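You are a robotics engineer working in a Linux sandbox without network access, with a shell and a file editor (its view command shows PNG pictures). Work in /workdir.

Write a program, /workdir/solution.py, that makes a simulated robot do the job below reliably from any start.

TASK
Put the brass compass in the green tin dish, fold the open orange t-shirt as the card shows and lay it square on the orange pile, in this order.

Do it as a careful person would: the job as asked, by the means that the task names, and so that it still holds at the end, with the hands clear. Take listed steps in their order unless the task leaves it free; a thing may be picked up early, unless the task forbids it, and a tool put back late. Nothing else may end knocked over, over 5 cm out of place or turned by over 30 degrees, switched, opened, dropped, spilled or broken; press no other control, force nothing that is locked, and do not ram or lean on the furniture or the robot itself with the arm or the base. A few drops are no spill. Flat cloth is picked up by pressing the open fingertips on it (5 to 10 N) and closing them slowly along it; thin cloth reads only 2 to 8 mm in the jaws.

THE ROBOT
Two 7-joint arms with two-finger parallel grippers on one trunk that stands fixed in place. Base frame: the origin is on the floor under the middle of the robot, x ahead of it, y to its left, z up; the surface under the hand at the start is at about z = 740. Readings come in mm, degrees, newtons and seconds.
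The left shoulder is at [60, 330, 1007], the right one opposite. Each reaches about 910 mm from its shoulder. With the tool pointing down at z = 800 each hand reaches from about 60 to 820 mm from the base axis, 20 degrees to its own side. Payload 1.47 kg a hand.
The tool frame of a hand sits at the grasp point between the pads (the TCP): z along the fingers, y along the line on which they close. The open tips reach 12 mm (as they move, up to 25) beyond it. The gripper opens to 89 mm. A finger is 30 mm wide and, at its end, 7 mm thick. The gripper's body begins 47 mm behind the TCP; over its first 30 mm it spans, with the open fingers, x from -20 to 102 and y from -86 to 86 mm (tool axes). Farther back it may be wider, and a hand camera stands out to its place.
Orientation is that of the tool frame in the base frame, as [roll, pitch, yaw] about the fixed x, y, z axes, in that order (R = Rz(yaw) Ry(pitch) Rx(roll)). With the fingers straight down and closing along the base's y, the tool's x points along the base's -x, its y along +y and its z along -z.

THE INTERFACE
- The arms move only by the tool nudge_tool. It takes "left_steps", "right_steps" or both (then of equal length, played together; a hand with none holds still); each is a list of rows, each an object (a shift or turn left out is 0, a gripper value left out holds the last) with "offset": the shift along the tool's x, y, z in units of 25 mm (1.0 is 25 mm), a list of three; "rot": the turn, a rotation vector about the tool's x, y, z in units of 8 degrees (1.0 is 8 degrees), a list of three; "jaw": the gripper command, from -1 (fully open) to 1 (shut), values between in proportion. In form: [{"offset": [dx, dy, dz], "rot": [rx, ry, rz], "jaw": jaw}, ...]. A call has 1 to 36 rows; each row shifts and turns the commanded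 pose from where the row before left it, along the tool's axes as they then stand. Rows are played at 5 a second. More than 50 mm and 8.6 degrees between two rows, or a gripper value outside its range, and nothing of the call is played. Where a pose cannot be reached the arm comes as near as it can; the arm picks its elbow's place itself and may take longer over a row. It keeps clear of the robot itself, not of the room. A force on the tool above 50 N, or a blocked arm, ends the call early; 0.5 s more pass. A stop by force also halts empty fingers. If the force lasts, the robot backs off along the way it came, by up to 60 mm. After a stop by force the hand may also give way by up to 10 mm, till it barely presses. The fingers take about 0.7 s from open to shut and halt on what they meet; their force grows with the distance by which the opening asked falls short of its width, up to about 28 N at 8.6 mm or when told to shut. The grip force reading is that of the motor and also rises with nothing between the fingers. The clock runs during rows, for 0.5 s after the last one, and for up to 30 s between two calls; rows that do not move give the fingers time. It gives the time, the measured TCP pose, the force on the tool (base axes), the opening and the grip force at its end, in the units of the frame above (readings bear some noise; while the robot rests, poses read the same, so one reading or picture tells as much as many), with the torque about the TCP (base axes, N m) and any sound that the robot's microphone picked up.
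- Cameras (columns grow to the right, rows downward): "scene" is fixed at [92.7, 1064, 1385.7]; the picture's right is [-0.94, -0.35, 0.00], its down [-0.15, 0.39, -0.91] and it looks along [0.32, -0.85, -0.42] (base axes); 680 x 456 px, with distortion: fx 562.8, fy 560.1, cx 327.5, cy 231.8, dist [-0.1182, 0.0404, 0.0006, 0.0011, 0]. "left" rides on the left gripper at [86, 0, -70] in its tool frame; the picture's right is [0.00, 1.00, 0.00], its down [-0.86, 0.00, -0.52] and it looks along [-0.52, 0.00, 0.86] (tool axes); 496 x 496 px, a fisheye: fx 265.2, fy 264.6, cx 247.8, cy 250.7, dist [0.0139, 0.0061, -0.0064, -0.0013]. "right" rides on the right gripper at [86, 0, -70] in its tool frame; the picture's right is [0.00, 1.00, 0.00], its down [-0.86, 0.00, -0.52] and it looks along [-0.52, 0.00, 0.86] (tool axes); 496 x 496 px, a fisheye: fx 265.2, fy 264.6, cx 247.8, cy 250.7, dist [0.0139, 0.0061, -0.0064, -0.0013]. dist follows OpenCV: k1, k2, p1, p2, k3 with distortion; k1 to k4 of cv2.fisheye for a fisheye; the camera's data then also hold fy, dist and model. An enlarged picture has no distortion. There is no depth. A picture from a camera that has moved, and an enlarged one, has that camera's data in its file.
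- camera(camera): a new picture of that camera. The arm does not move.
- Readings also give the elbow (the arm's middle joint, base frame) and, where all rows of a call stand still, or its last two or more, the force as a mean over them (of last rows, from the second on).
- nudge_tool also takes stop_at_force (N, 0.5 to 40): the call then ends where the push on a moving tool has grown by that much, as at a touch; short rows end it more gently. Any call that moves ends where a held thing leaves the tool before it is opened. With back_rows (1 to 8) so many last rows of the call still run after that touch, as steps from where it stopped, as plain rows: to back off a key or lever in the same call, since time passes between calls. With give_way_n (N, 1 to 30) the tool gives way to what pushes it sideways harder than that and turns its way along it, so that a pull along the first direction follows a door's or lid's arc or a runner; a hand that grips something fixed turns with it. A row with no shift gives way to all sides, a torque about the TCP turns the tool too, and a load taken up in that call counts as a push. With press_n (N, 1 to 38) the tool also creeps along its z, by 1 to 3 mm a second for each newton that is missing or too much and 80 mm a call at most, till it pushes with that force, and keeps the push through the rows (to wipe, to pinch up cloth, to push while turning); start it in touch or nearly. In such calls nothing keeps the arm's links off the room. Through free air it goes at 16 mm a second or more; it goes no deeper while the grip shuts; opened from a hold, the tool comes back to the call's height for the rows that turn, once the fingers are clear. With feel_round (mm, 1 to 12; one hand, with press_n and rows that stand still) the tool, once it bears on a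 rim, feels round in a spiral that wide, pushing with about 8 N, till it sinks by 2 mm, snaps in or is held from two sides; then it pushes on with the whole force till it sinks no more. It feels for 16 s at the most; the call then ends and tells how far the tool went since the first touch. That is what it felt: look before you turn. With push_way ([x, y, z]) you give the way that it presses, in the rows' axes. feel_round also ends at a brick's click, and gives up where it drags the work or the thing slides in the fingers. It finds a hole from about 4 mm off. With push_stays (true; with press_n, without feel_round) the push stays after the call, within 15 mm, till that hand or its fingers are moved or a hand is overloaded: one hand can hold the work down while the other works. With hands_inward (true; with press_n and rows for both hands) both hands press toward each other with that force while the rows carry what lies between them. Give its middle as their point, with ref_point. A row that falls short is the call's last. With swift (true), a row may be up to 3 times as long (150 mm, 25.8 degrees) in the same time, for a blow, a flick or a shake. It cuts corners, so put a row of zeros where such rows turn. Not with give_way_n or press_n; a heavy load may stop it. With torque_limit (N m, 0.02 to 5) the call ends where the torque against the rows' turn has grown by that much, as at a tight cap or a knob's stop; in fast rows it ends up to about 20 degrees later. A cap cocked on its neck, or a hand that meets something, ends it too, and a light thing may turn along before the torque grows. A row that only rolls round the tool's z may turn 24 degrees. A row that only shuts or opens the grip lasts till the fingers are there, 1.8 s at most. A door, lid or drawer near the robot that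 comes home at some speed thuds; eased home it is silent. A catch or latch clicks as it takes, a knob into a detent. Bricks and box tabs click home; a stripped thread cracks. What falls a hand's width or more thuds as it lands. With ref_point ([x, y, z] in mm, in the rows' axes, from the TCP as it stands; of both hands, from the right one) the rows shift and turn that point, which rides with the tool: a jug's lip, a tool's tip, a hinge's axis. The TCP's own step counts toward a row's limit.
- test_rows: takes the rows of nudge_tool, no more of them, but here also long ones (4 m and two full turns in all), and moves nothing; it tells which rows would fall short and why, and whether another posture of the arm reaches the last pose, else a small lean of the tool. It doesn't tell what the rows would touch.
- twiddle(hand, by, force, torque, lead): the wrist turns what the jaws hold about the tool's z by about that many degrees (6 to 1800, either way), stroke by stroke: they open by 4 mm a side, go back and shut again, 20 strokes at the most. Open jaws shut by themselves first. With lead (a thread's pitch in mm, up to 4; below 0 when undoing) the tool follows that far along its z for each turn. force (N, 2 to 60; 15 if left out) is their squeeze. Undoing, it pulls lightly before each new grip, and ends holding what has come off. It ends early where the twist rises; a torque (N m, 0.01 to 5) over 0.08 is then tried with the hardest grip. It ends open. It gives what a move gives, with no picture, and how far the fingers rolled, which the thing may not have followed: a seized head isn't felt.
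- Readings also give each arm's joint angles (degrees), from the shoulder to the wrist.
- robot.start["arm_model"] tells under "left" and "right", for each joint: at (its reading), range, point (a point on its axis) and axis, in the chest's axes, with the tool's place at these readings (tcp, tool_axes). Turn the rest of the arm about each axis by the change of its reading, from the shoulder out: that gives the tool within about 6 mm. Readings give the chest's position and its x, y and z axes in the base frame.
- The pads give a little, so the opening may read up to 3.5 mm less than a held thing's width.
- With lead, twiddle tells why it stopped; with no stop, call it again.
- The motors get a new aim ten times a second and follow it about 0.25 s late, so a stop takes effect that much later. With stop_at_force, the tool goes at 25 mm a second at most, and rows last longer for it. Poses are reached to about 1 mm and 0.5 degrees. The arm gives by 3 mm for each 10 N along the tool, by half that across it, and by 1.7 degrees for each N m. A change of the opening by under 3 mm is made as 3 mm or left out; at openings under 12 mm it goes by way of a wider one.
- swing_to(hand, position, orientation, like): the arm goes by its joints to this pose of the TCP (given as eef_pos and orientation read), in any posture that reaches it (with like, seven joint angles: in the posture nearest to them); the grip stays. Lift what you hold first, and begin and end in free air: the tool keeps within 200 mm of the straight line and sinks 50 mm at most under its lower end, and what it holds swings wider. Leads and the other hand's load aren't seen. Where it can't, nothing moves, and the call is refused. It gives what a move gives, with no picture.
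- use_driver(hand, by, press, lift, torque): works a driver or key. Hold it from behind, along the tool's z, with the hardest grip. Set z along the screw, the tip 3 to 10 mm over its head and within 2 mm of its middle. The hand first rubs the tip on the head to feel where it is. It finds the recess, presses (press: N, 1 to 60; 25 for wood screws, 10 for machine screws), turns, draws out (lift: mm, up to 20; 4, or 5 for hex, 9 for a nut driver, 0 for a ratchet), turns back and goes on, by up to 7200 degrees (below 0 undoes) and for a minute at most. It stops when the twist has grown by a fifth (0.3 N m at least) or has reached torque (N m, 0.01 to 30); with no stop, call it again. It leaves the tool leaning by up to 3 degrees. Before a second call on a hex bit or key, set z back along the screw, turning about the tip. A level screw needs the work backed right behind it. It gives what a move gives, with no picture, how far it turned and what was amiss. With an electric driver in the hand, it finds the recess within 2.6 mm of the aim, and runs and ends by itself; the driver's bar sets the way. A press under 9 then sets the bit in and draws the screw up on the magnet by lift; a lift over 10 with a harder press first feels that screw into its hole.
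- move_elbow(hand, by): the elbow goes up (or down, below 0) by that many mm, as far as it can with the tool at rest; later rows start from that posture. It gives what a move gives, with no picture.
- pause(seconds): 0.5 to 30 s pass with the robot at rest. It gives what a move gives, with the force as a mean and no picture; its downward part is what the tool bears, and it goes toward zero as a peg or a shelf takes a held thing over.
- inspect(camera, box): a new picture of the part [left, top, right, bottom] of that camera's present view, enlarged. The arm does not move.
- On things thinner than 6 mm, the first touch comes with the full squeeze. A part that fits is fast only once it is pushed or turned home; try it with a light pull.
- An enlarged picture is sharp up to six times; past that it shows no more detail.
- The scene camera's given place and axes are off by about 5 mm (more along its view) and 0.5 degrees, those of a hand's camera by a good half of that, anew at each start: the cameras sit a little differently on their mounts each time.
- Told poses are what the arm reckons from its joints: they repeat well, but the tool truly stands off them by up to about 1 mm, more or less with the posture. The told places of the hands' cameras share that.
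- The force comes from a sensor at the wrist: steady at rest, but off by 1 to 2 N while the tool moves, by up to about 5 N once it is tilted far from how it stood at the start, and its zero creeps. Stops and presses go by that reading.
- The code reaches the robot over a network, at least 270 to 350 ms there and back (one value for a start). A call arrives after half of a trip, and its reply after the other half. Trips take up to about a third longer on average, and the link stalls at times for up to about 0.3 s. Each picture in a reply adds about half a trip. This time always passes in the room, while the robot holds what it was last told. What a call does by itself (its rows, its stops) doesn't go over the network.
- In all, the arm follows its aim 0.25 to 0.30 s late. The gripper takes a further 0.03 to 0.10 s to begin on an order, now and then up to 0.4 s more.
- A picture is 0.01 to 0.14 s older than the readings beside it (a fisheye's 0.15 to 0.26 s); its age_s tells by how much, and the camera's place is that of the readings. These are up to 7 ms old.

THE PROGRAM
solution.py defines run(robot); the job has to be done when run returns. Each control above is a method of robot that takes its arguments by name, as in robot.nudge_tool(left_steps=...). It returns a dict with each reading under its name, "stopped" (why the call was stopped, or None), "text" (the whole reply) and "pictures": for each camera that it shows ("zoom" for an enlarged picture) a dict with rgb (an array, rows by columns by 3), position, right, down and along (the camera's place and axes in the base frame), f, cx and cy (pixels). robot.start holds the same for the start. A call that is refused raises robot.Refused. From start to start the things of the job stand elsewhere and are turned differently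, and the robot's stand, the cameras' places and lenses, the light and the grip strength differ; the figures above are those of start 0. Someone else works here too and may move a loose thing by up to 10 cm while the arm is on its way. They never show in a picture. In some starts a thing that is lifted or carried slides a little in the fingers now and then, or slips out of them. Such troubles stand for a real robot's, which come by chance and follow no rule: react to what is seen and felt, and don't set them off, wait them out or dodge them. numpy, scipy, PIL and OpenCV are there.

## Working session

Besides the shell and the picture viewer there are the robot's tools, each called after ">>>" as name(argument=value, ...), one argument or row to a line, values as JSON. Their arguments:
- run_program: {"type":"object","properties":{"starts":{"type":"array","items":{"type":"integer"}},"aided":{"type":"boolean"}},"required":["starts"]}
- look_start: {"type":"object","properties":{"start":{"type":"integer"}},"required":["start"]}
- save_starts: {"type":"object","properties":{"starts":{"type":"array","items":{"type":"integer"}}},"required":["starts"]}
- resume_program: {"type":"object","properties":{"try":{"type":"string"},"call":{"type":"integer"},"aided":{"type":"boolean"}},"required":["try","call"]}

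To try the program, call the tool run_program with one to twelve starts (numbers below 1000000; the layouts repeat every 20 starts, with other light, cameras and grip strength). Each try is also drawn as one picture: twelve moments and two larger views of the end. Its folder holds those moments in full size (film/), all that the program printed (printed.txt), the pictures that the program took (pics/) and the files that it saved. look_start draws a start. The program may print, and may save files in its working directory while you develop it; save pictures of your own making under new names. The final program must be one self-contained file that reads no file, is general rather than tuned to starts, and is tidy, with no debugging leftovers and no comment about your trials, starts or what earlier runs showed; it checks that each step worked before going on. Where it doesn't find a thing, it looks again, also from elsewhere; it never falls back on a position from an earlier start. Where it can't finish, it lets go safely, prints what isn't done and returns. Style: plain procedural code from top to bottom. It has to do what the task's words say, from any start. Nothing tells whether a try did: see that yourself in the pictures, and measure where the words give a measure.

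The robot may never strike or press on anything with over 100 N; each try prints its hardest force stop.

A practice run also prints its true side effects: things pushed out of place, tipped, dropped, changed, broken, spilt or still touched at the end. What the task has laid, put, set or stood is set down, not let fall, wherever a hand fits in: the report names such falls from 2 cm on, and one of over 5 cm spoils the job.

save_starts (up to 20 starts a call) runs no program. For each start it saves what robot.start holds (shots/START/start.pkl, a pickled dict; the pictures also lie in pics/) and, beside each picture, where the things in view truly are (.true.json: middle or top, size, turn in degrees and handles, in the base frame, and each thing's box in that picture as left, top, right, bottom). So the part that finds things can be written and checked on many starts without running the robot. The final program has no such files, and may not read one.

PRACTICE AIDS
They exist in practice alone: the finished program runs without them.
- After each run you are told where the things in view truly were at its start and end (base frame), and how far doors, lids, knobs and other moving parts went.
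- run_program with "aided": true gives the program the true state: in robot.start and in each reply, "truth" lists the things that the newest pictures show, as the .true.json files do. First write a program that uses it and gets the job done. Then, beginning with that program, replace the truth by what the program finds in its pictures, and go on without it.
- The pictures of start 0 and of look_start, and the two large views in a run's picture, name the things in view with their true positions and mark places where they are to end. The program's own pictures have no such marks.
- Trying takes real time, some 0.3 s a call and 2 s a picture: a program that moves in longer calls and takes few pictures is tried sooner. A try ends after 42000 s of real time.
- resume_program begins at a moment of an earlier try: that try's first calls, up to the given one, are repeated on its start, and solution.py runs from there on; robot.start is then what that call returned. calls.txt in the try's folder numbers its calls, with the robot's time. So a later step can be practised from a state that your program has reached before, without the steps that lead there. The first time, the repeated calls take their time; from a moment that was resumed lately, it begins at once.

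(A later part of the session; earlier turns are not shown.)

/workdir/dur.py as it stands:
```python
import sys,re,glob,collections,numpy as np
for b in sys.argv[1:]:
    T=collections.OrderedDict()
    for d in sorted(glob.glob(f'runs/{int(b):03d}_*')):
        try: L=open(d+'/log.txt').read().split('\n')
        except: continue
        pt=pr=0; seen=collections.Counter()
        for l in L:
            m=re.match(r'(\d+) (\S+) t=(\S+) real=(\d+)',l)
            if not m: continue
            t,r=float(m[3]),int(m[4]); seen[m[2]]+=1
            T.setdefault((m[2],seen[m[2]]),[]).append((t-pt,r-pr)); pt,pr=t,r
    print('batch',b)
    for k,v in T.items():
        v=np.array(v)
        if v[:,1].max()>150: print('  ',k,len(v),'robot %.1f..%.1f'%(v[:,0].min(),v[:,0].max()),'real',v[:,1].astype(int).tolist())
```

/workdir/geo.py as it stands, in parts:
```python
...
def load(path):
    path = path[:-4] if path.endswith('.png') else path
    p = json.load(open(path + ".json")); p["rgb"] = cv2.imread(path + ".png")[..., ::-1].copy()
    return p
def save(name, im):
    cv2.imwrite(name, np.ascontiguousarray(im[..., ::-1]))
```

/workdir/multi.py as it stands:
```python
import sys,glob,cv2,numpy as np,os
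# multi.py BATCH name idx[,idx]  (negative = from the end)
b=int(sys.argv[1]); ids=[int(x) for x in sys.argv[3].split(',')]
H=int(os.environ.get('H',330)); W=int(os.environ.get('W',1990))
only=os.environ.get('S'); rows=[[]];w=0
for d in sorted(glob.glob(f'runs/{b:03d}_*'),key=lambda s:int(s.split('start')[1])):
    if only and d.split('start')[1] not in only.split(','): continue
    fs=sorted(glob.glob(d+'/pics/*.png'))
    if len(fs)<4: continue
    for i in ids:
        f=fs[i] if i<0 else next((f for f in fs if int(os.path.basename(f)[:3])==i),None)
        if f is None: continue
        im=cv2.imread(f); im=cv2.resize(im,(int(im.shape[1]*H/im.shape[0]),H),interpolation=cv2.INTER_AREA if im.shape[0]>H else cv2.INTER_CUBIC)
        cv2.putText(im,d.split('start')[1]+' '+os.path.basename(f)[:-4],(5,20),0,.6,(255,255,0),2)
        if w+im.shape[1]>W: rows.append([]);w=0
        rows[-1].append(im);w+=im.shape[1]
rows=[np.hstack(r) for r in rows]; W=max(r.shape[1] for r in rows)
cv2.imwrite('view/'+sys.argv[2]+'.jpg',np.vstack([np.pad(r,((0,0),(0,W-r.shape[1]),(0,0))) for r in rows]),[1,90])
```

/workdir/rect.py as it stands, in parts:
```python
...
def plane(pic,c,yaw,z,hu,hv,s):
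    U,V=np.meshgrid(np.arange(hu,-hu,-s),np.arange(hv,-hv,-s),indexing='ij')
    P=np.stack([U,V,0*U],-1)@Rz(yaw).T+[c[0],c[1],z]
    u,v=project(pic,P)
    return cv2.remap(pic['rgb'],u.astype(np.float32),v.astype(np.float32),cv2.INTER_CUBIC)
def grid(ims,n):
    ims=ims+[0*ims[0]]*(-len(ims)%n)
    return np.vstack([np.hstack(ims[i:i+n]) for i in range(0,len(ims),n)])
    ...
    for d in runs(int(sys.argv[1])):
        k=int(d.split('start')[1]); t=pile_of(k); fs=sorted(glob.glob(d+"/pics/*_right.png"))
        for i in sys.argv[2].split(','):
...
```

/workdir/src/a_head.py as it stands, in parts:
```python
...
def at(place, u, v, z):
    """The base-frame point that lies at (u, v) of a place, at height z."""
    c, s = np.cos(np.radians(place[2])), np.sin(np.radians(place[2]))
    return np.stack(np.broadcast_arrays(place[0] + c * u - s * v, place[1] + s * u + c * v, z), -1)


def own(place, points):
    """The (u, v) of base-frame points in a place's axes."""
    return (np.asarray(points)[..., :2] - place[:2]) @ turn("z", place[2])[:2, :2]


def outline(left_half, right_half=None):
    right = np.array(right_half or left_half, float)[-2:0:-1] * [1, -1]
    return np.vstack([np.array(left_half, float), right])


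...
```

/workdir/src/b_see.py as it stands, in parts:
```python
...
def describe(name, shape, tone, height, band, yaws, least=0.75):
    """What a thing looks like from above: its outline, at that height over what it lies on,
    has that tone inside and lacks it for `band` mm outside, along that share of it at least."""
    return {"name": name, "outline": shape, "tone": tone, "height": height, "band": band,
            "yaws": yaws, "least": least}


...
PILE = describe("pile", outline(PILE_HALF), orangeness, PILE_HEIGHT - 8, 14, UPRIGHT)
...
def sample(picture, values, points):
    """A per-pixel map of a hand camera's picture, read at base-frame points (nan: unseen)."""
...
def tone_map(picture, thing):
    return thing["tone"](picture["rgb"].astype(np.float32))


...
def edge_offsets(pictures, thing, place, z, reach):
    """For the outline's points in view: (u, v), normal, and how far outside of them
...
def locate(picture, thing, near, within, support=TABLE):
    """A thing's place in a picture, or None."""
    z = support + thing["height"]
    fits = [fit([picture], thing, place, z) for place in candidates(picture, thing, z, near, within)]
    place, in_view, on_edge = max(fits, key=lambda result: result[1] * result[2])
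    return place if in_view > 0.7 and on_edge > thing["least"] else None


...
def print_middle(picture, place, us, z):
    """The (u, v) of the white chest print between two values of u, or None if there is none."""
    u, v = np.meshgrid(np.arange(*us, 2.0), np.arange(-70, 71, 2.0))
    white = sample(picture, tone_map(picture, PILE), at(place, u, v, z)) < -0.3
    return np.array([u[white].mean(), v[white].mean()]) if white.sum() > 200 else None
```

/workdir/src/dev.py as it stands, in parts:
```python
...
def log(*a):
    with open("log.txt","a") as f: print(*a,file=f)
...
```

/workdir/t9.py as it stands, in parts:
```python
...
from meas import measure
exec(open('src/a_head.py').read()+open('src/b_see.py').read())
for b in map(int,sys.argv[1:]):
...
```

```bash
cd /workdir; for k in 64 71; do grep -E "^[0-9]+ " runs/015_start$k/log.txt | sed -n '28,75p' | sed -e 's/left joints allow[^]]*]//; s/right joints allow[^]]*]//' | grep -v camera | grep -v inspect| awk '{print}' | cut -c1-175 | head -42; echo; break; done; grep -rn "press_n" exp/*.py | cut -c1-200 | head -20
```

```text
28 pinch_line/move/move t=47.6 real=191 | l [636 145 772] [-180    0 -173] F[0 0 0] gap 34.0 g 0 | r [255  98 770] [180   0   6] F[1 0 0] gap 34.0 g 0  
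29 pinch_line/pinch_line/grip t=54.3 real=738 | l [637 145 767] [ 180    0 -173] F[-1  0  7] gap 6.8 g 4 | r [256  99 767] [-180   -1    6] F[ 0 -1  7] gap 5.5 g 4  
30 pinch_line/move/move t=56.1 real=886 | l [635 145 791] [ 180    0 -173] F[0 0 0] gap 3.5 g 28 | r [256  98 792] [-180    0    6] F[0 0 0] gap 5.2 g 3  
31 fold_side/move/move t=59.4 real=1068 | l [610 293 938] [ 180    0 -173] F[-1  0  0] gap 3.5 g 28 | r [228 245 939] [-180    0    6] F[ 1 -1 -1] gap 5.2 g 4  
32 fold_side/move/move t=63.3 real=1221 | l [633 102 779] [ 180    0 -173] F[-1  0  0] gap 3.5 g 27 | r [249  55 780] [-180    0    6] F[0 0 0] gap 5.2 g 3  
33 fold_side/move/move t=65.6 real=1278 | l [636  68 781] [ 180    0 -173] F[0 0 0] gap 15.5 g 0 | r [252  21 780] [-180    0    6] F[0 0 0] gap 16.5 g 0  
34 fold_side/move/move t=66.9 real=1300 | l [635  70 857] [ 180    0 -173] F[ 0  0 -1] gap 33.5 g 0 | r [252  22 857] [180   0   6] F[ 0 -1  0] gap 34.5 g 0  
35 fold_side/move/move t=69.7 real=1307 | l [ 421  210 1080] [-180    0 -180] F[0 0 0] gap 88.8 g 0 | r [ 352 -140  975] [-180    0    0] F[0 0 0] gap 88.8 g 0  
37 pinch_line/move/move t=73.6 real=1321 | l [612 249 859] [ 180    0 -174] F[0 0 0] gap 34.0 g 0 | r [232 205 858] [180   0   6] F[ 0 -1  0] gap 34.5 g 0  
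40 pinch_line/move/move t=76.1 real=1338 | l [614 248 773] [-180    0 -173] F[0 0 0] gap 34.0 g 0 | r [234 203 772] [-180    0    6] F[0 0 0] gap 34.5 g 0  
41 pinch_line/pinch_line/grip t=82.8 real=1550 | l [616 248 768] [-180    1 -173] F[-1  0  7] gap 5.5 g 5 | r [236 205 767] [-180    0    6] F[ 1 -1  7] gap 6.0 g 3  
42 pinch_line/move/move t=84.6 real=1608 | l [614 249 790] [-180    0 -173] F[0 0 0] gap 5.2 g 3 | r [235 203 790] [180   0   6] F[1 0 0] gap 2.8 g 28  
43 fold_side/move/move t=87.7 real=1677 | l [634  99 917] [ 180    0 -173] F[-1  0  0] gap 5.2 g 3 | r [250  51 916] [180   0   6] F[0 0 0] gap 2.8 g 28  
44 fold_side/move/move t=91.2 real=1764 | l [616 253 778] [-180    0 -173] F[-1  0  0] gap 5.2 g 4 | r [232 207 779] [180   0   6] F[1 0 0] gap 2.8 g 28  
45 fold_side/move/move t=93.5 real=1825 | l [612 286 781] [-180    0 -173] F[0 0 0] gap 16.0 g 0 | r [229 239 781] [180   0   6] F[0 0 0] gap 16.0 g 0  
46 fold_side/move/move t=94.9 real=1834 | l [612 288 857] [-180    1 -173] F[0 0 0] gap 34.0 g 0 | r [228 239 858] [-180    0    6] F[0 0 0] gap 34.0 g 0  
47 fold_side/move/move t=98.2 real=1841 | l [ 420  209 1080] [ 180    0 -180] F[0 0 0] gap 88.5 g 0 | r [ 350 -140  974] [180   0   0] F[0 0 0] gap 88.8 g 0  
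49 run/fold_and_stack/take_stance t=102.0 real=1851 | l [ 421  209 1080] [ 180    0 -180] F[0 0 0] gap 88.5 g 0 | r [450 -79 945] [180   0 -90] F[0 0 0] gap 88.8 g 0
50 views/move/move t=103.9 real=1855 | l [ 421  209 1080] [ 180    0 -180] F[0 0 0] gap 88.5 g 0 | r [ 323  -31 1045] [-180    0  -90] F[0 0 0] gap 88.8 g 0 
52 fold_onto_pile/fold_onto_pile/take_stance t=110.7 real=1870 | l [480 300 945] [-180    0   90] F[0 0 0] gap 88.5 g 0 | r [ 323  -31 1045] [-180    0  -90] F[0 0 0] gap 88.8
53 pinch_line/move/move t=113.1 real=1876 | l [434 228 863] [180   0  96] F[0 0 0] gap 49.5 g 0 | r [453  91 862] [180   0 -84] F[0 0 0] gap 50.0 g 0  
56 pinch_line/move/move t=115.7 real=1891 | l [434 228 775] [180   0  96] F[0 0 1] gap 49.5 g 0 | r [454  91 776] [-180    0  -84] F[0 0 0] gap 50.0 g 0  
57 pinch_line/pinch_line/grip t=118.5 real=2014 | l [436 228 770] [180   0  97] F[-1 -1  7] gap 7.5 g 17 | r [455  94 770] [-180    0  -84] F[1 1 5] gap 7.5 g 16  
58 pinch_line/move/move t=119.8 real=2084 | l [434 228 795] [180   0  97] F[0 0 0] gap 6.5 g 14 | r [453  92 794] [180   0 -84] F[0 0 0] gap 7.5 g 16  
61 fold_onto_pile/move/move t=124.1 real=2277 | l [ 437  231 1024] [180   0  96] F[ 0 -1 -1] gap 6.5 g 14 | r [ 452   90 1023] [180   0 -84] F[ 0  1 -1] gap 7.5 g 16  
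62 fold_onto_pile/move/move t=128.1 real=2394 | l [ 553  -56 1009] [-180    0   89] F[ 0 -1  0] gap 6.5 g 14 | r [ 550 -196 1010] [180   0 -91] F[0 1 0] gap 7.5 g 16  
66 fold_onto_pile/move/move t=134.3 real=2632 | l [300 -49 824] [180   0  89] F[ 1 -1  1] gap 6.5 g 14 | r [ 299 -190  822] [-180    0  -91] F[1 1 1] gap 7.5 g 16  
70 fold_onto_pile/move/move t=138.2 real=2869 | l [265 -48 828] [180   0  89] F[0 0 0] gap 23.5 g 0 | r [ 262 -191  827] [180   0 -91] F[0 0 0] gap 23.5 g 0  
71 fold_onto_pile/move/move t=140.3 real=2913 | l [383 -51 986] [-180    0   89] F[0 0 0] gap 23.5 g 0 | r [ 381 -192  987] [180   0 -91] F[0 0 1] gap 23.5 g 0  
72 rise/move/move t=142.0 real=2916 | l [383 -52 986] [-180    0   89] F[0 0 0] gap 88.8 g 0 | r [ 381 -192  986] [180   0 -91] F[0 0 0] gap 88.8 g 0  
73 run/fold_and_stack/take_stance t=149.0 real=2932 | l [ 420  200 1080] [-180    0  180] F[0 0 0] gap 88.8 g 0 | r [ 381 -192  986] [180   0 -91] F[0 0 0] gap 88.8 g 0
74 run/fold_and_stack/take_stance t=155.4 real=2949 | l [ 420  200 1080] [-180    0  180] F[0 0 0] gap 88.8 g 0 | r [ 400 -180 1045] [180   0 180] F[0 0 0] gap 88.8 g 0

exp/e1.py:7:    r=still(HANDS,[50]*10,"press",press_n=7)
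exp/e1.py:9:    r=still(HANDS,list(np.linspace(46,0,12))+[0,0],"close",press_n=7)
exp/lib.py:111:    return still(list(at),[gap]*4+list(steps if steps is not None else np.arange(gap-9,12,-9))+[0],"close",press_n=force)
exp/v3.py:22:                _move(robot,P(800)); _move(robot,P(748)); grip(robot,SIDES,[16]*4,press_n=15); _move(robot,P(800))
exp/v3.py:31:                _move(robot,{"right":[(at(pile,u,v,top+60),old(pile[2]),50),(at(pile,u,v,top+30),old(pile[2]),50)]}); grip(robot,["right"],[50]*4,press_n=8); rise(robot,["right"],top+100,
```

```bash
cd /workdir; ls runs/015_start65/pics | grep png | tr '\n' ' '; S=65,64 H=400 python multi.py 15 m -9,-8,-7,-6,-5,-4,-3,-2
```

```text
000_left.png 000_right.png 000_scene.png 005_right.png 007_right.png 015_left.png 022_right.png 030_left.png 033_left.png 034_right.png 046_left.png 049_left.png 050_right.png 062_left.png 066_right.png 070_left.png 071_right.png 076_left.png 077_right.png 081_zoom.png 082_left.png 083_right.png 085_zoom.png 086_left.png 087_right.png 095_zoom.png 097_right.png 
```

View /workdir/view/m.jpg

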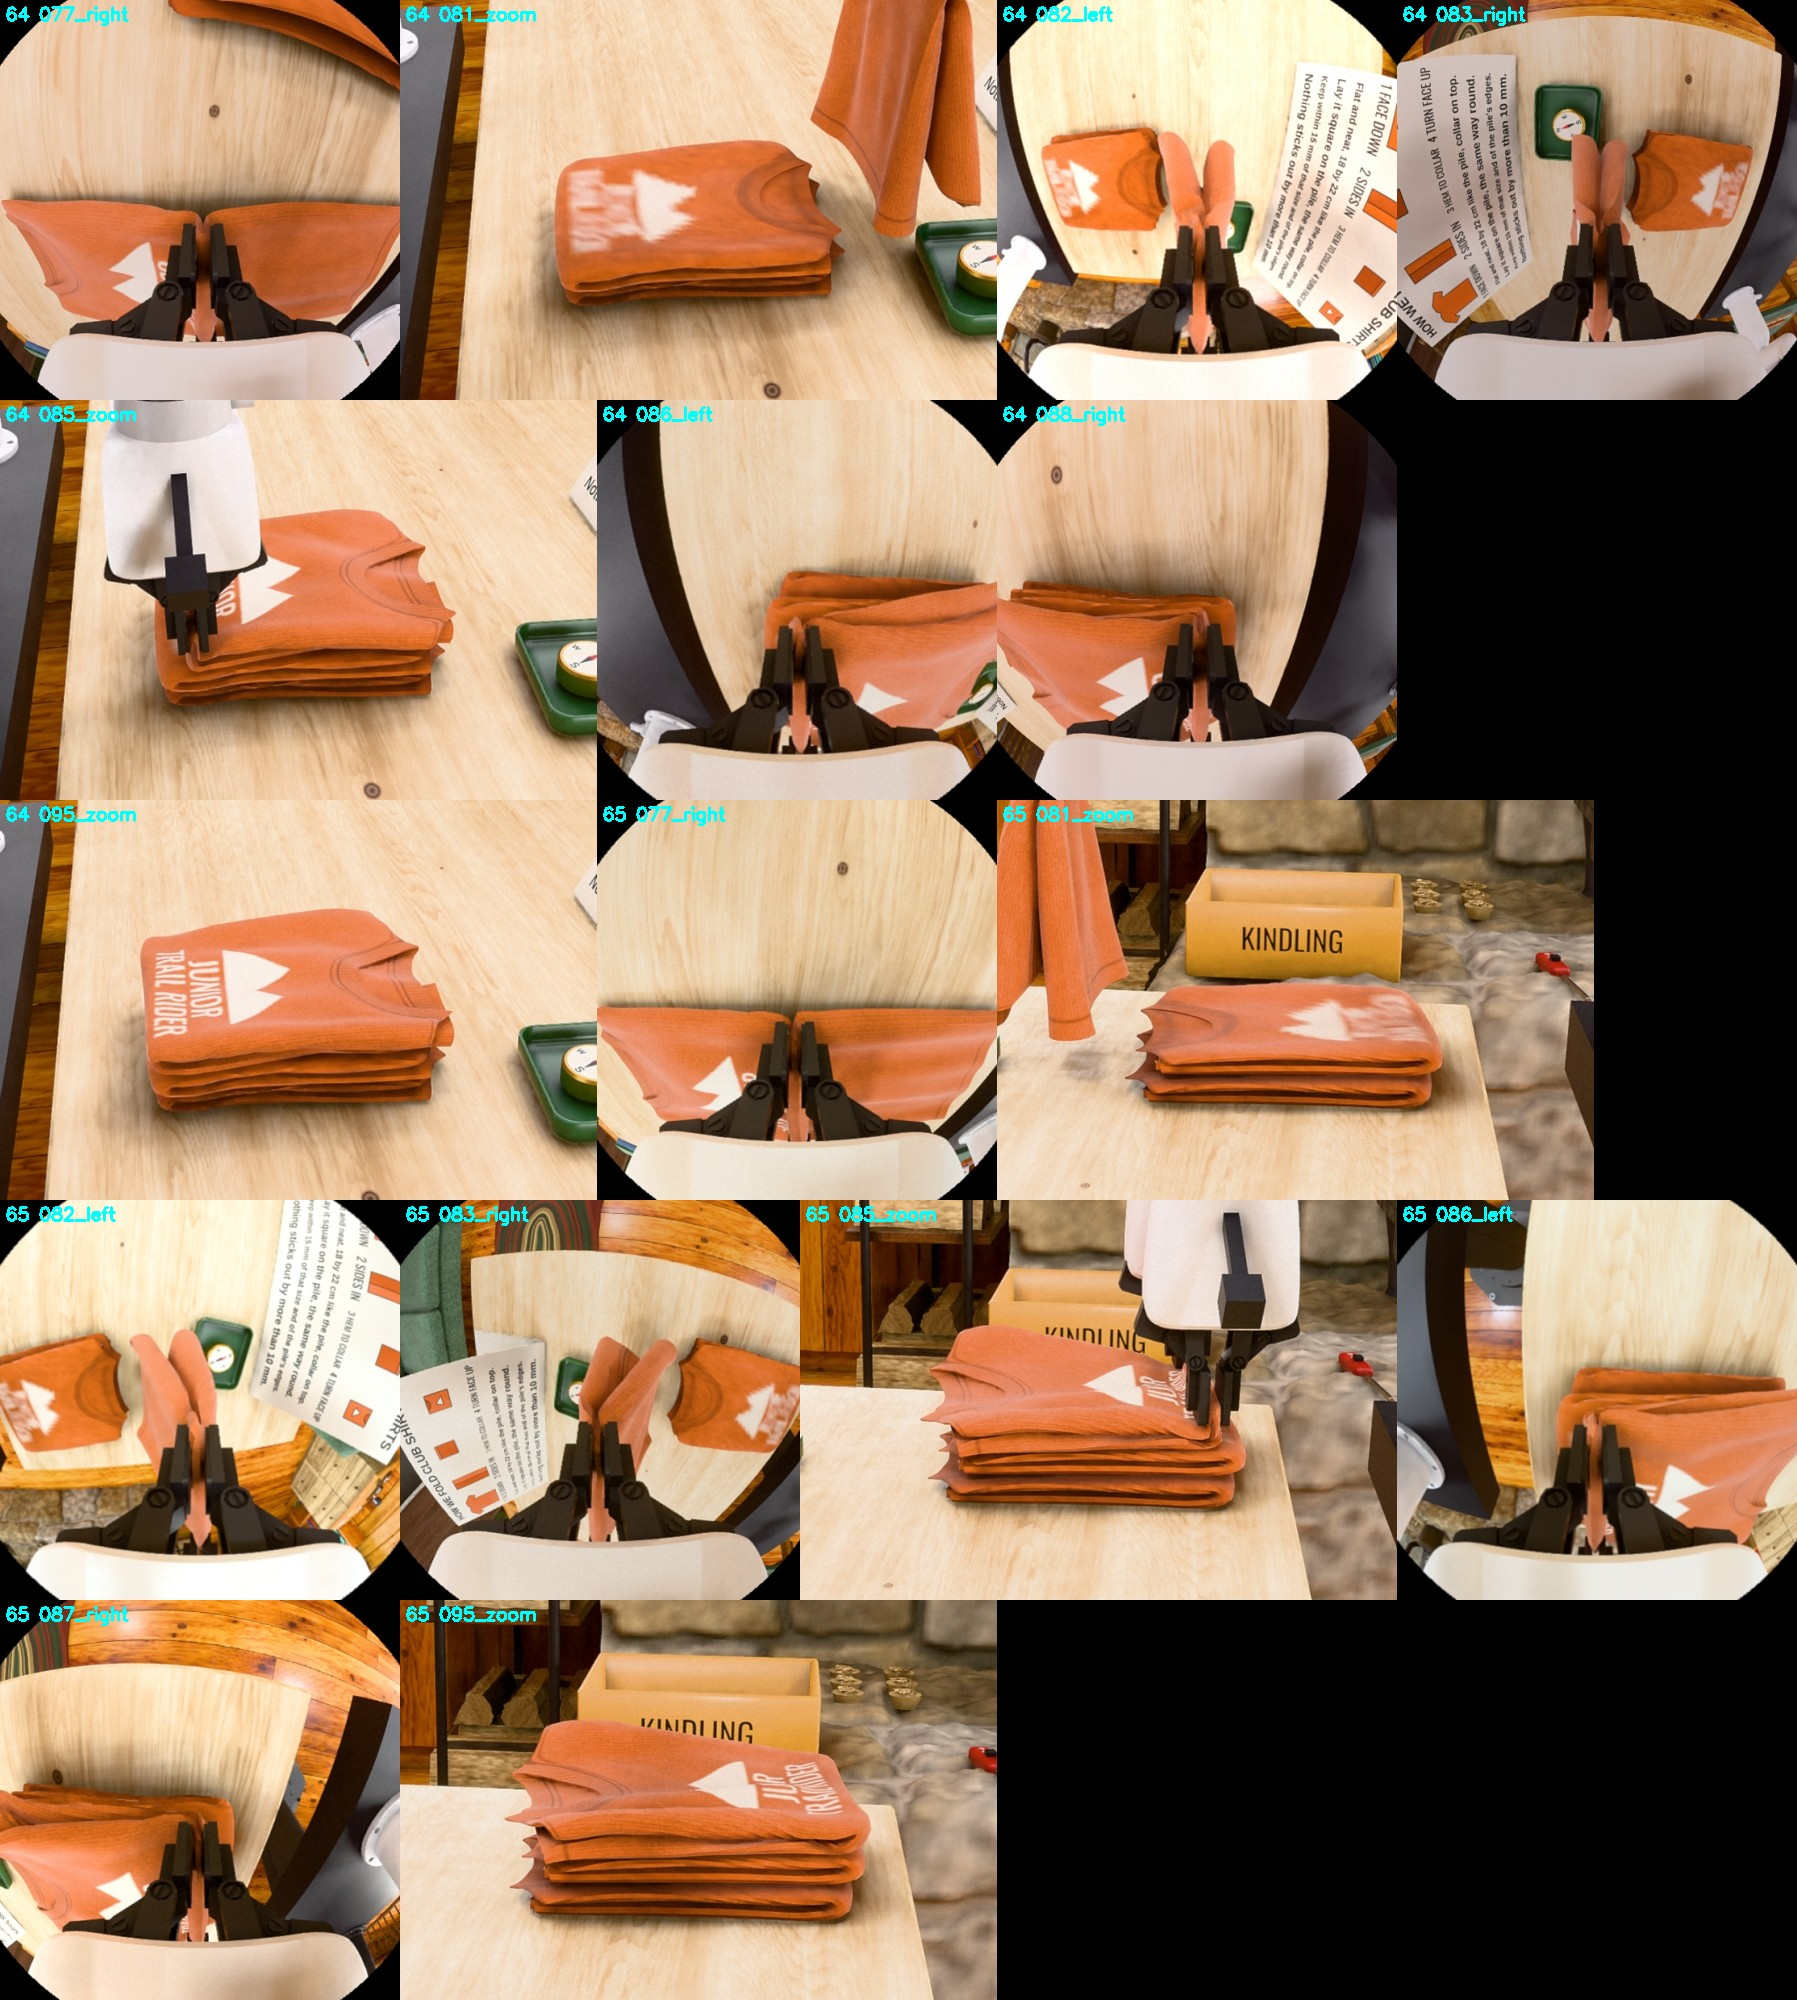

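```bash
cd /workdir; for d in runs/01[345]*; do echo $(basename $d) $(grep -o "final top [0-9.]*" $d/log.txt) $(grep VARIANT $d/log.txt); done | grep final; cat exp/v3.py; python - <<'E'
import cv2,numpy as np
a=cv2.imread('runs/015_start65/pics/095_zoom.png'); b=cv2.imread('runs/015_start65/pics/097_right.png'); c=cv2.imread('runs/015_start65/film.png'); print(a.shape,b.shape,c.shape)
import os; print(os.listdir('runs/015_start65/film'))
E
```

```text
013_start40 final top 815.0
013_start41 final top 812.0
013_start42 final top 813.0
013_start43 final top 815.0
013_start44 final top 814.0
013_start45 final top 815.0
013_start46 final top 814.0
013_start47 final top 814.0
013_start48 final top 814.0
013_start49 final top 813.0
013_start50 final top 813.0
013_start51 final top 815.0
014_start52 final top 820.0 VARIANT vh 52 roll 0
014_start53 final top 814.0 VARIANT vh 60 roll 4
014_start54 final top 815.0 VARIANT vh 68 roll 5
014_start55 final top 813.0 VARIANT vh 68 roll 0 iron
014_start56 final top 815.0 VARIANT vh 52 roll 0
014_start57 final top 812.0 VARIANT vh 60 roll 4
014_start58 final top 814.0 VARIANT vh 68 roll 5
014_start59 final top 812.0 VARIANT vh 68 roll 0 iron
014_start60 final top 813.0 VARIANT vh 68 roll 0 iron
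014_start61 final top 817.0 VARIANT vh 60 roll 4
014_start62 final top 815.0 VARIANT vh 68 roll 5
014_start63 final top 814.0 VARIANT vh 68 roll 0 iron
015_start64 final top 815.0 VARIANT bite 50 press 6
015_start65 final top 826.0 VARIANT bite 50 press 10
015_start66 final top 812.0 VARIANT bite 58 press 6
015_start68 final top 816.0 VARIANT bite 50 press 6
015_start70 final top 810.0 VARIANT bite 58 press 6
015_start71 final top 811.0 VARIANT bite 58 press 10
015_start73 final top 814.0 VARIANT bite 50 press 10
015_start75 final top 813.0 VARIANT bite 58 press 10
def variant(robot,k):
    global CROSS_GRIPS,CROSS_PULL,tool,fold_onto_pile,check_stack
    import sys
    m=k%4; vh=(52,60,68,68)[m]; roll=(0,4,5,0)[m]
    log("VARIANT vh",vh,"roll",roll,"iron"*(m==3))
    CROSS_GRIPS={"left":(vh,270),"right":(-vh,90)}
    if roll: CROSS_PULL=0.5
    old=tool
    def t(yaw,spin=0,lean=0):
        if sys._getframe(1).f_code.co_name=="through" and spin in (270,90):
            return turn("z",yaw)@turn("y",-lean)@turn("x",-roll if spin==270 else roll)@old(0,spin)
        return old(yaw,spin,lean)
    tool=t
    if m==3:
        f=fold_onto_pile
        def g(robot,strip,*a):
            take_stance(robot,"left","across")
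            for u in (390,30):
                def P(z):
                    pts={h:at(strip,u,76*SIDES[h],z) for h in SIDES}; l=lean_to_reach(pts.items(),strip[2])
                    return {h:[(pts[h],old(strip[2],CROSS_GRIPS[h][1],l),16)] for h in SIDES}
                _move(robot,P(800)); _move(robot,P(748)); grip(robot,SIDES,[16]*4,press_n=15); _move(robot,P(800))
            return f(robot,strip,*a)
        fold_onto_pile=g
    if k<4:
        c=check_stack
        def cs(robot,pile,top):
            try: c(robot,pile,top)
            except Unfinished as e: print(e)
            for u,v in ((40,0),):
                _move(robot,{"right":[(at(pile,u,v,top+60),old(pile[2]),50),(at(pile,u,v,top+30),old(pile[2]),50)]}); grip(robot,["right"],[50]*4,press_n=8); rise(robot,["right"],top+100,50)
            snap(robot,pile); log("PATTED",robot.truth["orange t-shirt"]["top_z"])
        check_stack=cs
(455, 680, 3) (496, 496, 3) (1000, 1280, 3)
['07_91s.png', '09_124s.png', '11_162s.png', '10_141s.png', '03_40s.png', '05_66s.png', '04_55s.png', '06_74s.png', '00_0s.png', '02_23s.png', '01_12s.png', '08_104s.png']
```

```bash
cd /workdir; cat geo.py | head -30; cat > t10.py <<'E'
import re,glob,json,numpy as np,cv2
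exec(open('src/a_head.py').read()+open('src/b_see.py').read())
import geo
BOX=describe("b",outline([(-110,0),(-110,90),(102,90),(102,0)]),orangeness,0,14,[0])
for d in sorted(glob.glob('runs/01[345]*')):
    L=open(d+'/log.txt').read(); m=re.search(r'PILE (.*)',L)
    if not m: continue
    v=np.array(m[1].split(),float); pile,top=v[:3],v[3]
    p=geo.load(sorted(glob.glob(d+'/pics/*_right.png'))[-1]); p['position']=np.array(p['position'])
    pts,n,o=edge_offsets([p],PILE,pile,top+14,30)
    s=d[5:]
    for dr in ((1,0),(-1,0),(0,1),(0,-1)):
        k=n@dr>0.9; x=o[k]; s+=' | %2d/%2d med %4.0f p90 %4.0f min %4.0f'%(np.isfinite(x).sum(),len(x),np.nanmedian(x),np.nanpercentile(x,92),np.nanpercentile(x,8))
    print(s,np.round(print_middle(p,pile,(-100,20),top+14)))
E
python t10.py
```

```text
import numpy as np, cv2, json, pickle
def project(pic, P):
    d = np.asarray(P, float) - np.asarray(pic["position"])
    x, y, z = d @ np.asarray(pic["right"]), d @ np.asarray(pic["down"]), d @ np.asarray(pic["along"])
    k = pic.get("dist")
    if pic.get("model") == "fisheye":
        r = np.hypot(x, y) + 1e-9
        t = np.arctan2(r, z)
        s = t * (1 + k[0]*t**2 + k[1]*t**4 + k[2]*t**6 + k[3]*t**8) / r
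        a, b = x*s, y*s
        ok = t < 1.35
    else:
        ok = z > 1
        z = np.maximum(z, 1)
        a, b = x/z, y/z
        if k is not None:
            r2 = a*a+b*b
            ok = ok & (r2 < 1.0)
            g = 1 + k[0]*r2 + k[1]*r2**2 + k[4]*r2**3
            a, b = a*g + 2*k[2]*a*b + k[3]*(r2+2*a*a), b*g + k[2]*(r2+2*b*b) + 2*k[3]*a*b
    u, v = pic["cx"] + pic["f"]*a, pic["cy"] + pic.get("fy", pic["f"])*b
    return np.where(ok, u, -99), np.where(ok, v, -99)
def top(pic, z=742, x0=100, x1=1000, y0=-520, y1=760, s=1.0, grid=True):
    xs = np.arange(x1, x0, -s); ys = np.arange(y1, y0, -s)
    X, Y = np.meshgrid(xs, ys, indexing="ij")
    u, v = project(pic, np.stack([X, Y, np.full_like(X, z)], -1))
    im = cv2.remap(pic["rgb"], u.astype(np.float32), v.astype(np.float32), cv2.INTER_CUBIC)
    if grid:
        for x in range(int(np.ceil(x0/100))*100, int(x1)+1, 100):
            for y in range(int(np.ceil(y0/100))*100, int(y1)+1, 100):
013_start40 | 18/18 med    4 p90   11 min   -5 | 22/22 med    8 p90    9 min    6 | 24/24 med   15 p90   25 min    6 | 24/24 med   -4 p90   -2 min   -6 [-21.  15.]
013_start41 | 17/17 med    3 p90    9 min   -7 | 22/22 med    6 p90   10 min  -29 | 24/24 med    9 p90   15 min    0 | 24/24 med    6 p90    7 min    5 [-46.   6.]
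013_start42 | 13/13 med    7 p90   19 min    3 | 22/22 med    1 p90    2 min    0 | 24/24 med    4 p90   14 min   -1 | 24/24 med    1 p90    6 min   -2 [-29.   4.]
013_start43 | 18/18 med   12 p90   21 min    7 | 22/22 med    7 p90    7 min    6 | 24/24 med    8 p90   16 min    2 | 24/24 med   -0 p90    6 min   -4 [-23.   7.]
013_start44 | 17/17 med   -2 p90   11 min   -3 | 22/22 med    6 p90    9 min    6 | 24/24 med    4 p90   10 min    2 | 24/24 med    1 p90    5 min    0 [-45.   6.]
013_start45 | 18/18 med   -7 p90   -0 min  -10 | 19/19 med    8 p90   11 min  -27 | 24/24 med    2 p90   10 min   -1 | 24/24 med    8 p90   12 min    7 [-53.  -1.]
013_start46 | 13/13 med    2 p90   11 min   -9 | 22/22 med    6 p90   10 min   -5 | 24/24 med   10 p90   19 min    2 | 24/24 med    8 p90   10 min    4 [-41.   6.]
013_start47 | 16/16 med    0 p90   13 min   -4 | 22/22 med    4 p90    7 min  -27 | 24/24 med    6 p90    9 min    4 | 24/24 med   -4 p90   -2 min   -5 [-41.  12.]
013_start48 | 18/18 med    8 p90   14 min    7 | 22/22 med   -2 p90    1 min   -3 | 24/24 med    2 p90    9 min   -3 | 24/24 med    3 p90    4 min    2 [-49.   2.]
013_start49 |  8/ 8 med    5 p90    8 min   -7 | 22/22 med   10 p90   12 min    9 | 24/24 med    3 p90    8 min   -2 | 24/24 med    2 p90    6 min    1 [-48.   9.]
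013_start50 | 16/16 med    4 p90   12 min   -5 | 22/22 med    2 p90    2 min    0 | 24/24 med    2 p90    6 min   -2 | 24/24 med    0 p90    3 min   -0 [-20.  12.]
013_start51 | 11/11 med    4 p90    9 min   -2 | 22/22 med   11 p90   12 min  -20 | 24/24 med    3 p90    7 min    1 | 24/24 med   -3 p90   -1 min   -4 [-44.   8.]
014_start52 | 18/18 med   -7 p90   -4 min   -9 | 22/22 med    2 p90    4 min  -30 | 24/24 med   12 p90   27 min    3 | 24/24 med   -2 p90   -1 min   -3 [-51.   8.]
014_start53 | 18/18 med    8 p90   14 min    5 | 22/22 med    3 p90    5 min  -27 | 24/24 med   -2 p90    2 min   -5 | 24/24 med    8 p90   14 min    6 [-53.   2.]
014_start54 | 18/18 med   10 p90   14 min    5 | 20/20 med    1 p90    2 min   -1 | 24/24 med   -4 p90    1 min   -8 | 24/24 med    2 p90    6 min    0 [-41.   9.]
014_start55 | 13/13 med    9 p90   16 min   -2 | 19/19 med    0 p90    2 min  -15 | 24/24 med    7 p90   11 min    2 | 24/24 med   -5 p90   -3 min   -6 [-47.   7.]
014_start56 | 17/17 med    4 p90   17 min   -3 | 22/22 med   -2 p90    1 min  -12 | 24/24 med   21 p90   30 min    9 | 24/24 med  -10 p90   -9 min  -11 [-43.  16.]
014_start57 | 18/18 med    3 p90    9 min   -2 | 13/13 med   -1 p90    3 min   -3 | 24/24 med    8 p90   13 min   -1 | 24/24 med    0 p90    3 min   -6 [-46.   3.]
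014_start58 | 17/17 med   11 p90   16 min    3 | 22/22 med   -3 p90    0 min   -4 | 24/24 med    2 p90   12 min   -4 | 24/24 med    2 p90    3 min    1 [-41.   4.]
014_start59 | 15/15 med   16 p90   25 min   15 | 22/22 med   -2 p90   -1 min   -4 | 24/24 med    0 p90    7 min   -2 | 24/24 med    4 p90    6 min    1 [-29.   5.]
014_start60 | 18/18 med   12 p90   19 min    5 | 22/22 med   -2 p90    0 min   -2 | 24/24 med    4 p90   14 min    0 | 24/24 med    2 p90    3 min    0 [-44.   7.]
014_start61 | 18/18 med    8 p90   14 min    5 | 21/21 med   -2 p90   -1 min   -3 | 24/24 med   -0 p90   14 min   -6 | 24/24 med    8 p90   14 min    2 [-38.  -1.]
014_start62 | 11/11 med   10 p90   14 min    6 | 22/22 med    2 p90    3 min    1 | 24/24 med    6 p90   12 min    1 | 24/24 med    0 p90    4 min   -2 [-43.   4.]
014_start63 | 18/18 med   10 p90   21 min    8 | 21/21 med   -1 p90    0 min   -3 | 24/24 med   -4 p90    4 min   -7 | 24/24 med   10 p90   13 min    8 [-33.  -5.]
015_start64 | 18/18 med    1 p90   11 min   -1 | 22/22 med   -2 p90    5 min  -26 | 24/24 med    8 p90   18 min   -2 | 24/24 med    0 p90    4 min   -2 [-49.  -6.]
015_start65 | 18/18 med    2 p90   14 min    0 | 18/18 med    2 p90    4 min  -25 | 24/24 med    4 p90   13 min   -1 | 24/24 med    4 p90    6 min    1 [-44.   5.]
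015_start66 | 17/17 med    2 p90   10 min    2 | 22/22 med    2 p90    7 min    0 | 24/24 med    4 p90    8 min    1 | 24/24 med    6 p90   13 min    1 [-41.   6.]
015_start68 | 18/18 med    5 p90   11 min   -3 | 22/22 med    1 p90    6 min    0 | 24/24 med    6 p90   14 min   -1 | 24/24 med   -3 p90   -1 min   -4 [-49.   6.]
015_start70 | 17/17 med   -3 p90    1 min   -6 | 22/22 med  -20 p90    9 min  -30 | 24/24 med    0 p90    7 min   -3 | 24/24 med   10 p90   17 min    2 [-50.   2.]
015_start71 | 18/18 med    7 p90   11 min    2 | 22/22 med  -10 p90   11 min  -13 | 20/24 med   15 p90   29 min    4 | 24/24 med   14 p90   21 min    7 [-59.  -3.]
015_start73 | 18/18 med    2 p90   10 min   -1 | 22/22 med    2 p90    6 min  -24 | 24/24 med    6 p90   16 min   -2 | 24/24 med    0 p90    3 min   -2 [-54.   5.]
015_start75 | 13/13 med   -1 p90    7 min   -8 | 20/20 med  -17 p90    9 min  -28 | 24/24 med    6 p90   14 min   -3 | 24/24 med   -2 p90    0 min   -3 [-54.   1.]
```

```bash
cd /workdir; cat > t11.py <<'E'
import re,glob,json,sys,numpy as np,cv2
exec(open('src/a_head.py').read()+open('src/b_see.py').read())
import geo,rect,meas
ims=[]
for d in sorted(glob.glob('runs/015*')):
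    L=open(d+'/log.txt').read(); m=re.search(r'PILE (.*)',L)
    if not m: continue
    v=np.array(m[1].split(),float); pile,top=v[:3],v[3]
    fs=sorted(glob.glob(d+'/pics/*.png')); z=[i for i,f in enumerate(fs) if 'zoom' in f][0]
    out=[]; row=[]; loc=[]
    for f,s in ((fs[z+1],1),(fs[z+2],-1)):
        p=geo.load(f); p['position']=np.array(p['position'])
        u,vv=np.meshgrid(np.arange(125,215,1.),np.arange(40,150,1.))
        t=sample(p,tone_map(p,PILE),at(pile,u,s*vv,top+10))
        c=(t>0).sum(1)>=4; out.append(s*vv[np.argmin(c),0])
        q=locate(p,PILE,pile,130); loc.append(None if q is None else np.round(np.r_[own(pile,q),q[2]-pile[2]],1))
        im=rect.plane(p,at(pile,170,s*90,0),pile[2],top+10,80,60,.5); cv2.line(im,(int((60-(out[-1]-s*90))*2),0),(int((60-(out[-1]-s*90))*2),320),(0,0,255)); row.append(im)
    ims.append(np.hstack(row))
    r,_=meas.measure(d); print(d[5:],out,'mid %.1f w %.0f'%(np.mean(out),out[0]-out[1]),' final L80 R80 %.0f %.0f mid %.1f w %.0f'%(r[1],r[2],(r[1]+r[2])/2,r[1]-r[2]),loc)
geo.save('view/a.jpg',rect.grid(ims,4))
E
python t11.py 2>&1 | grep -v -i warn
```

```text
  return [k,*A,*B,*C,A[0]-A[1],C[0]-C[1],col(70)[0],col(-70)[0],col(0)[0],col(45)[1],col(-45)[1],*P.mean(0),best,float(g[0]) if g else 0],var
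  ret = um.true_divide(
015_start64 [np.float64(96.0), np.float64(-132.0)] mid -18.0 w 228  final L80 R80 106 -93 mid 6.2 w 198 [None, array([ 4.5, -1.5, -0.4])]
015_start65 [np.float64(98.0), np.float64(-92.0)] mid 3.0 w 190  final L80 R80 100 -100 mid 0.2 w 200 [array([ 0.8, 11.5, -2.5]), array([ 8.8,  0.2, -0.8])]
015_start66 [np.float64(90.0), np.float64(-101.0)] mid -5.5 w 191  final L80 R80 97 -99 mid -1.0 w 196 [array([-1.4,  0.1,  0.5]), array([1.2, 1.5, 0.6])]
015_start68 [np.float64(91.0), np.float64(-89.0)] mid 1.0 w 180  final L80 R80 98 -90 mid 4.0 w 187 [array([3.9, 5.1, 0.9]), array([1.4, 2.5, 0.4])]
015_start70 [np.float64(91.0), np.float64(-92.0)] mid -0.5 w 183  final L80 R80 98 -96 mid 0.8 w 194 [array([-1.1,  0.2,  1.7]), array([ 7.2, -1.5, -0.5])]
015_start71 [np.float64(97.0), np.float64(-101.0)] mid -2.0 w 198  final L80 R80 100 -94 mid 3.0 w 194 [array([11.3,  2.6, -2.9]), array([2.5, 2.7, 0.4])]
015_start73 [np.float64(87.0), np.float64(-91.0)] mid -2.0 w 178  final L80 R80 99 -92 mid 3.5 w 191 [array([-1.9, -4.6,  1.1]), array([ 3.5, -2.2, -0.1])]
015_start75 [np.float64(105.0), np.float64(-79.0)] mid 13.0 w 184  final L80 R80 102 -86 mid 7.5 w 188 [array([6. , 5.7, 0.3]), array([ 6.3, -0.5, -0.9])]
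```

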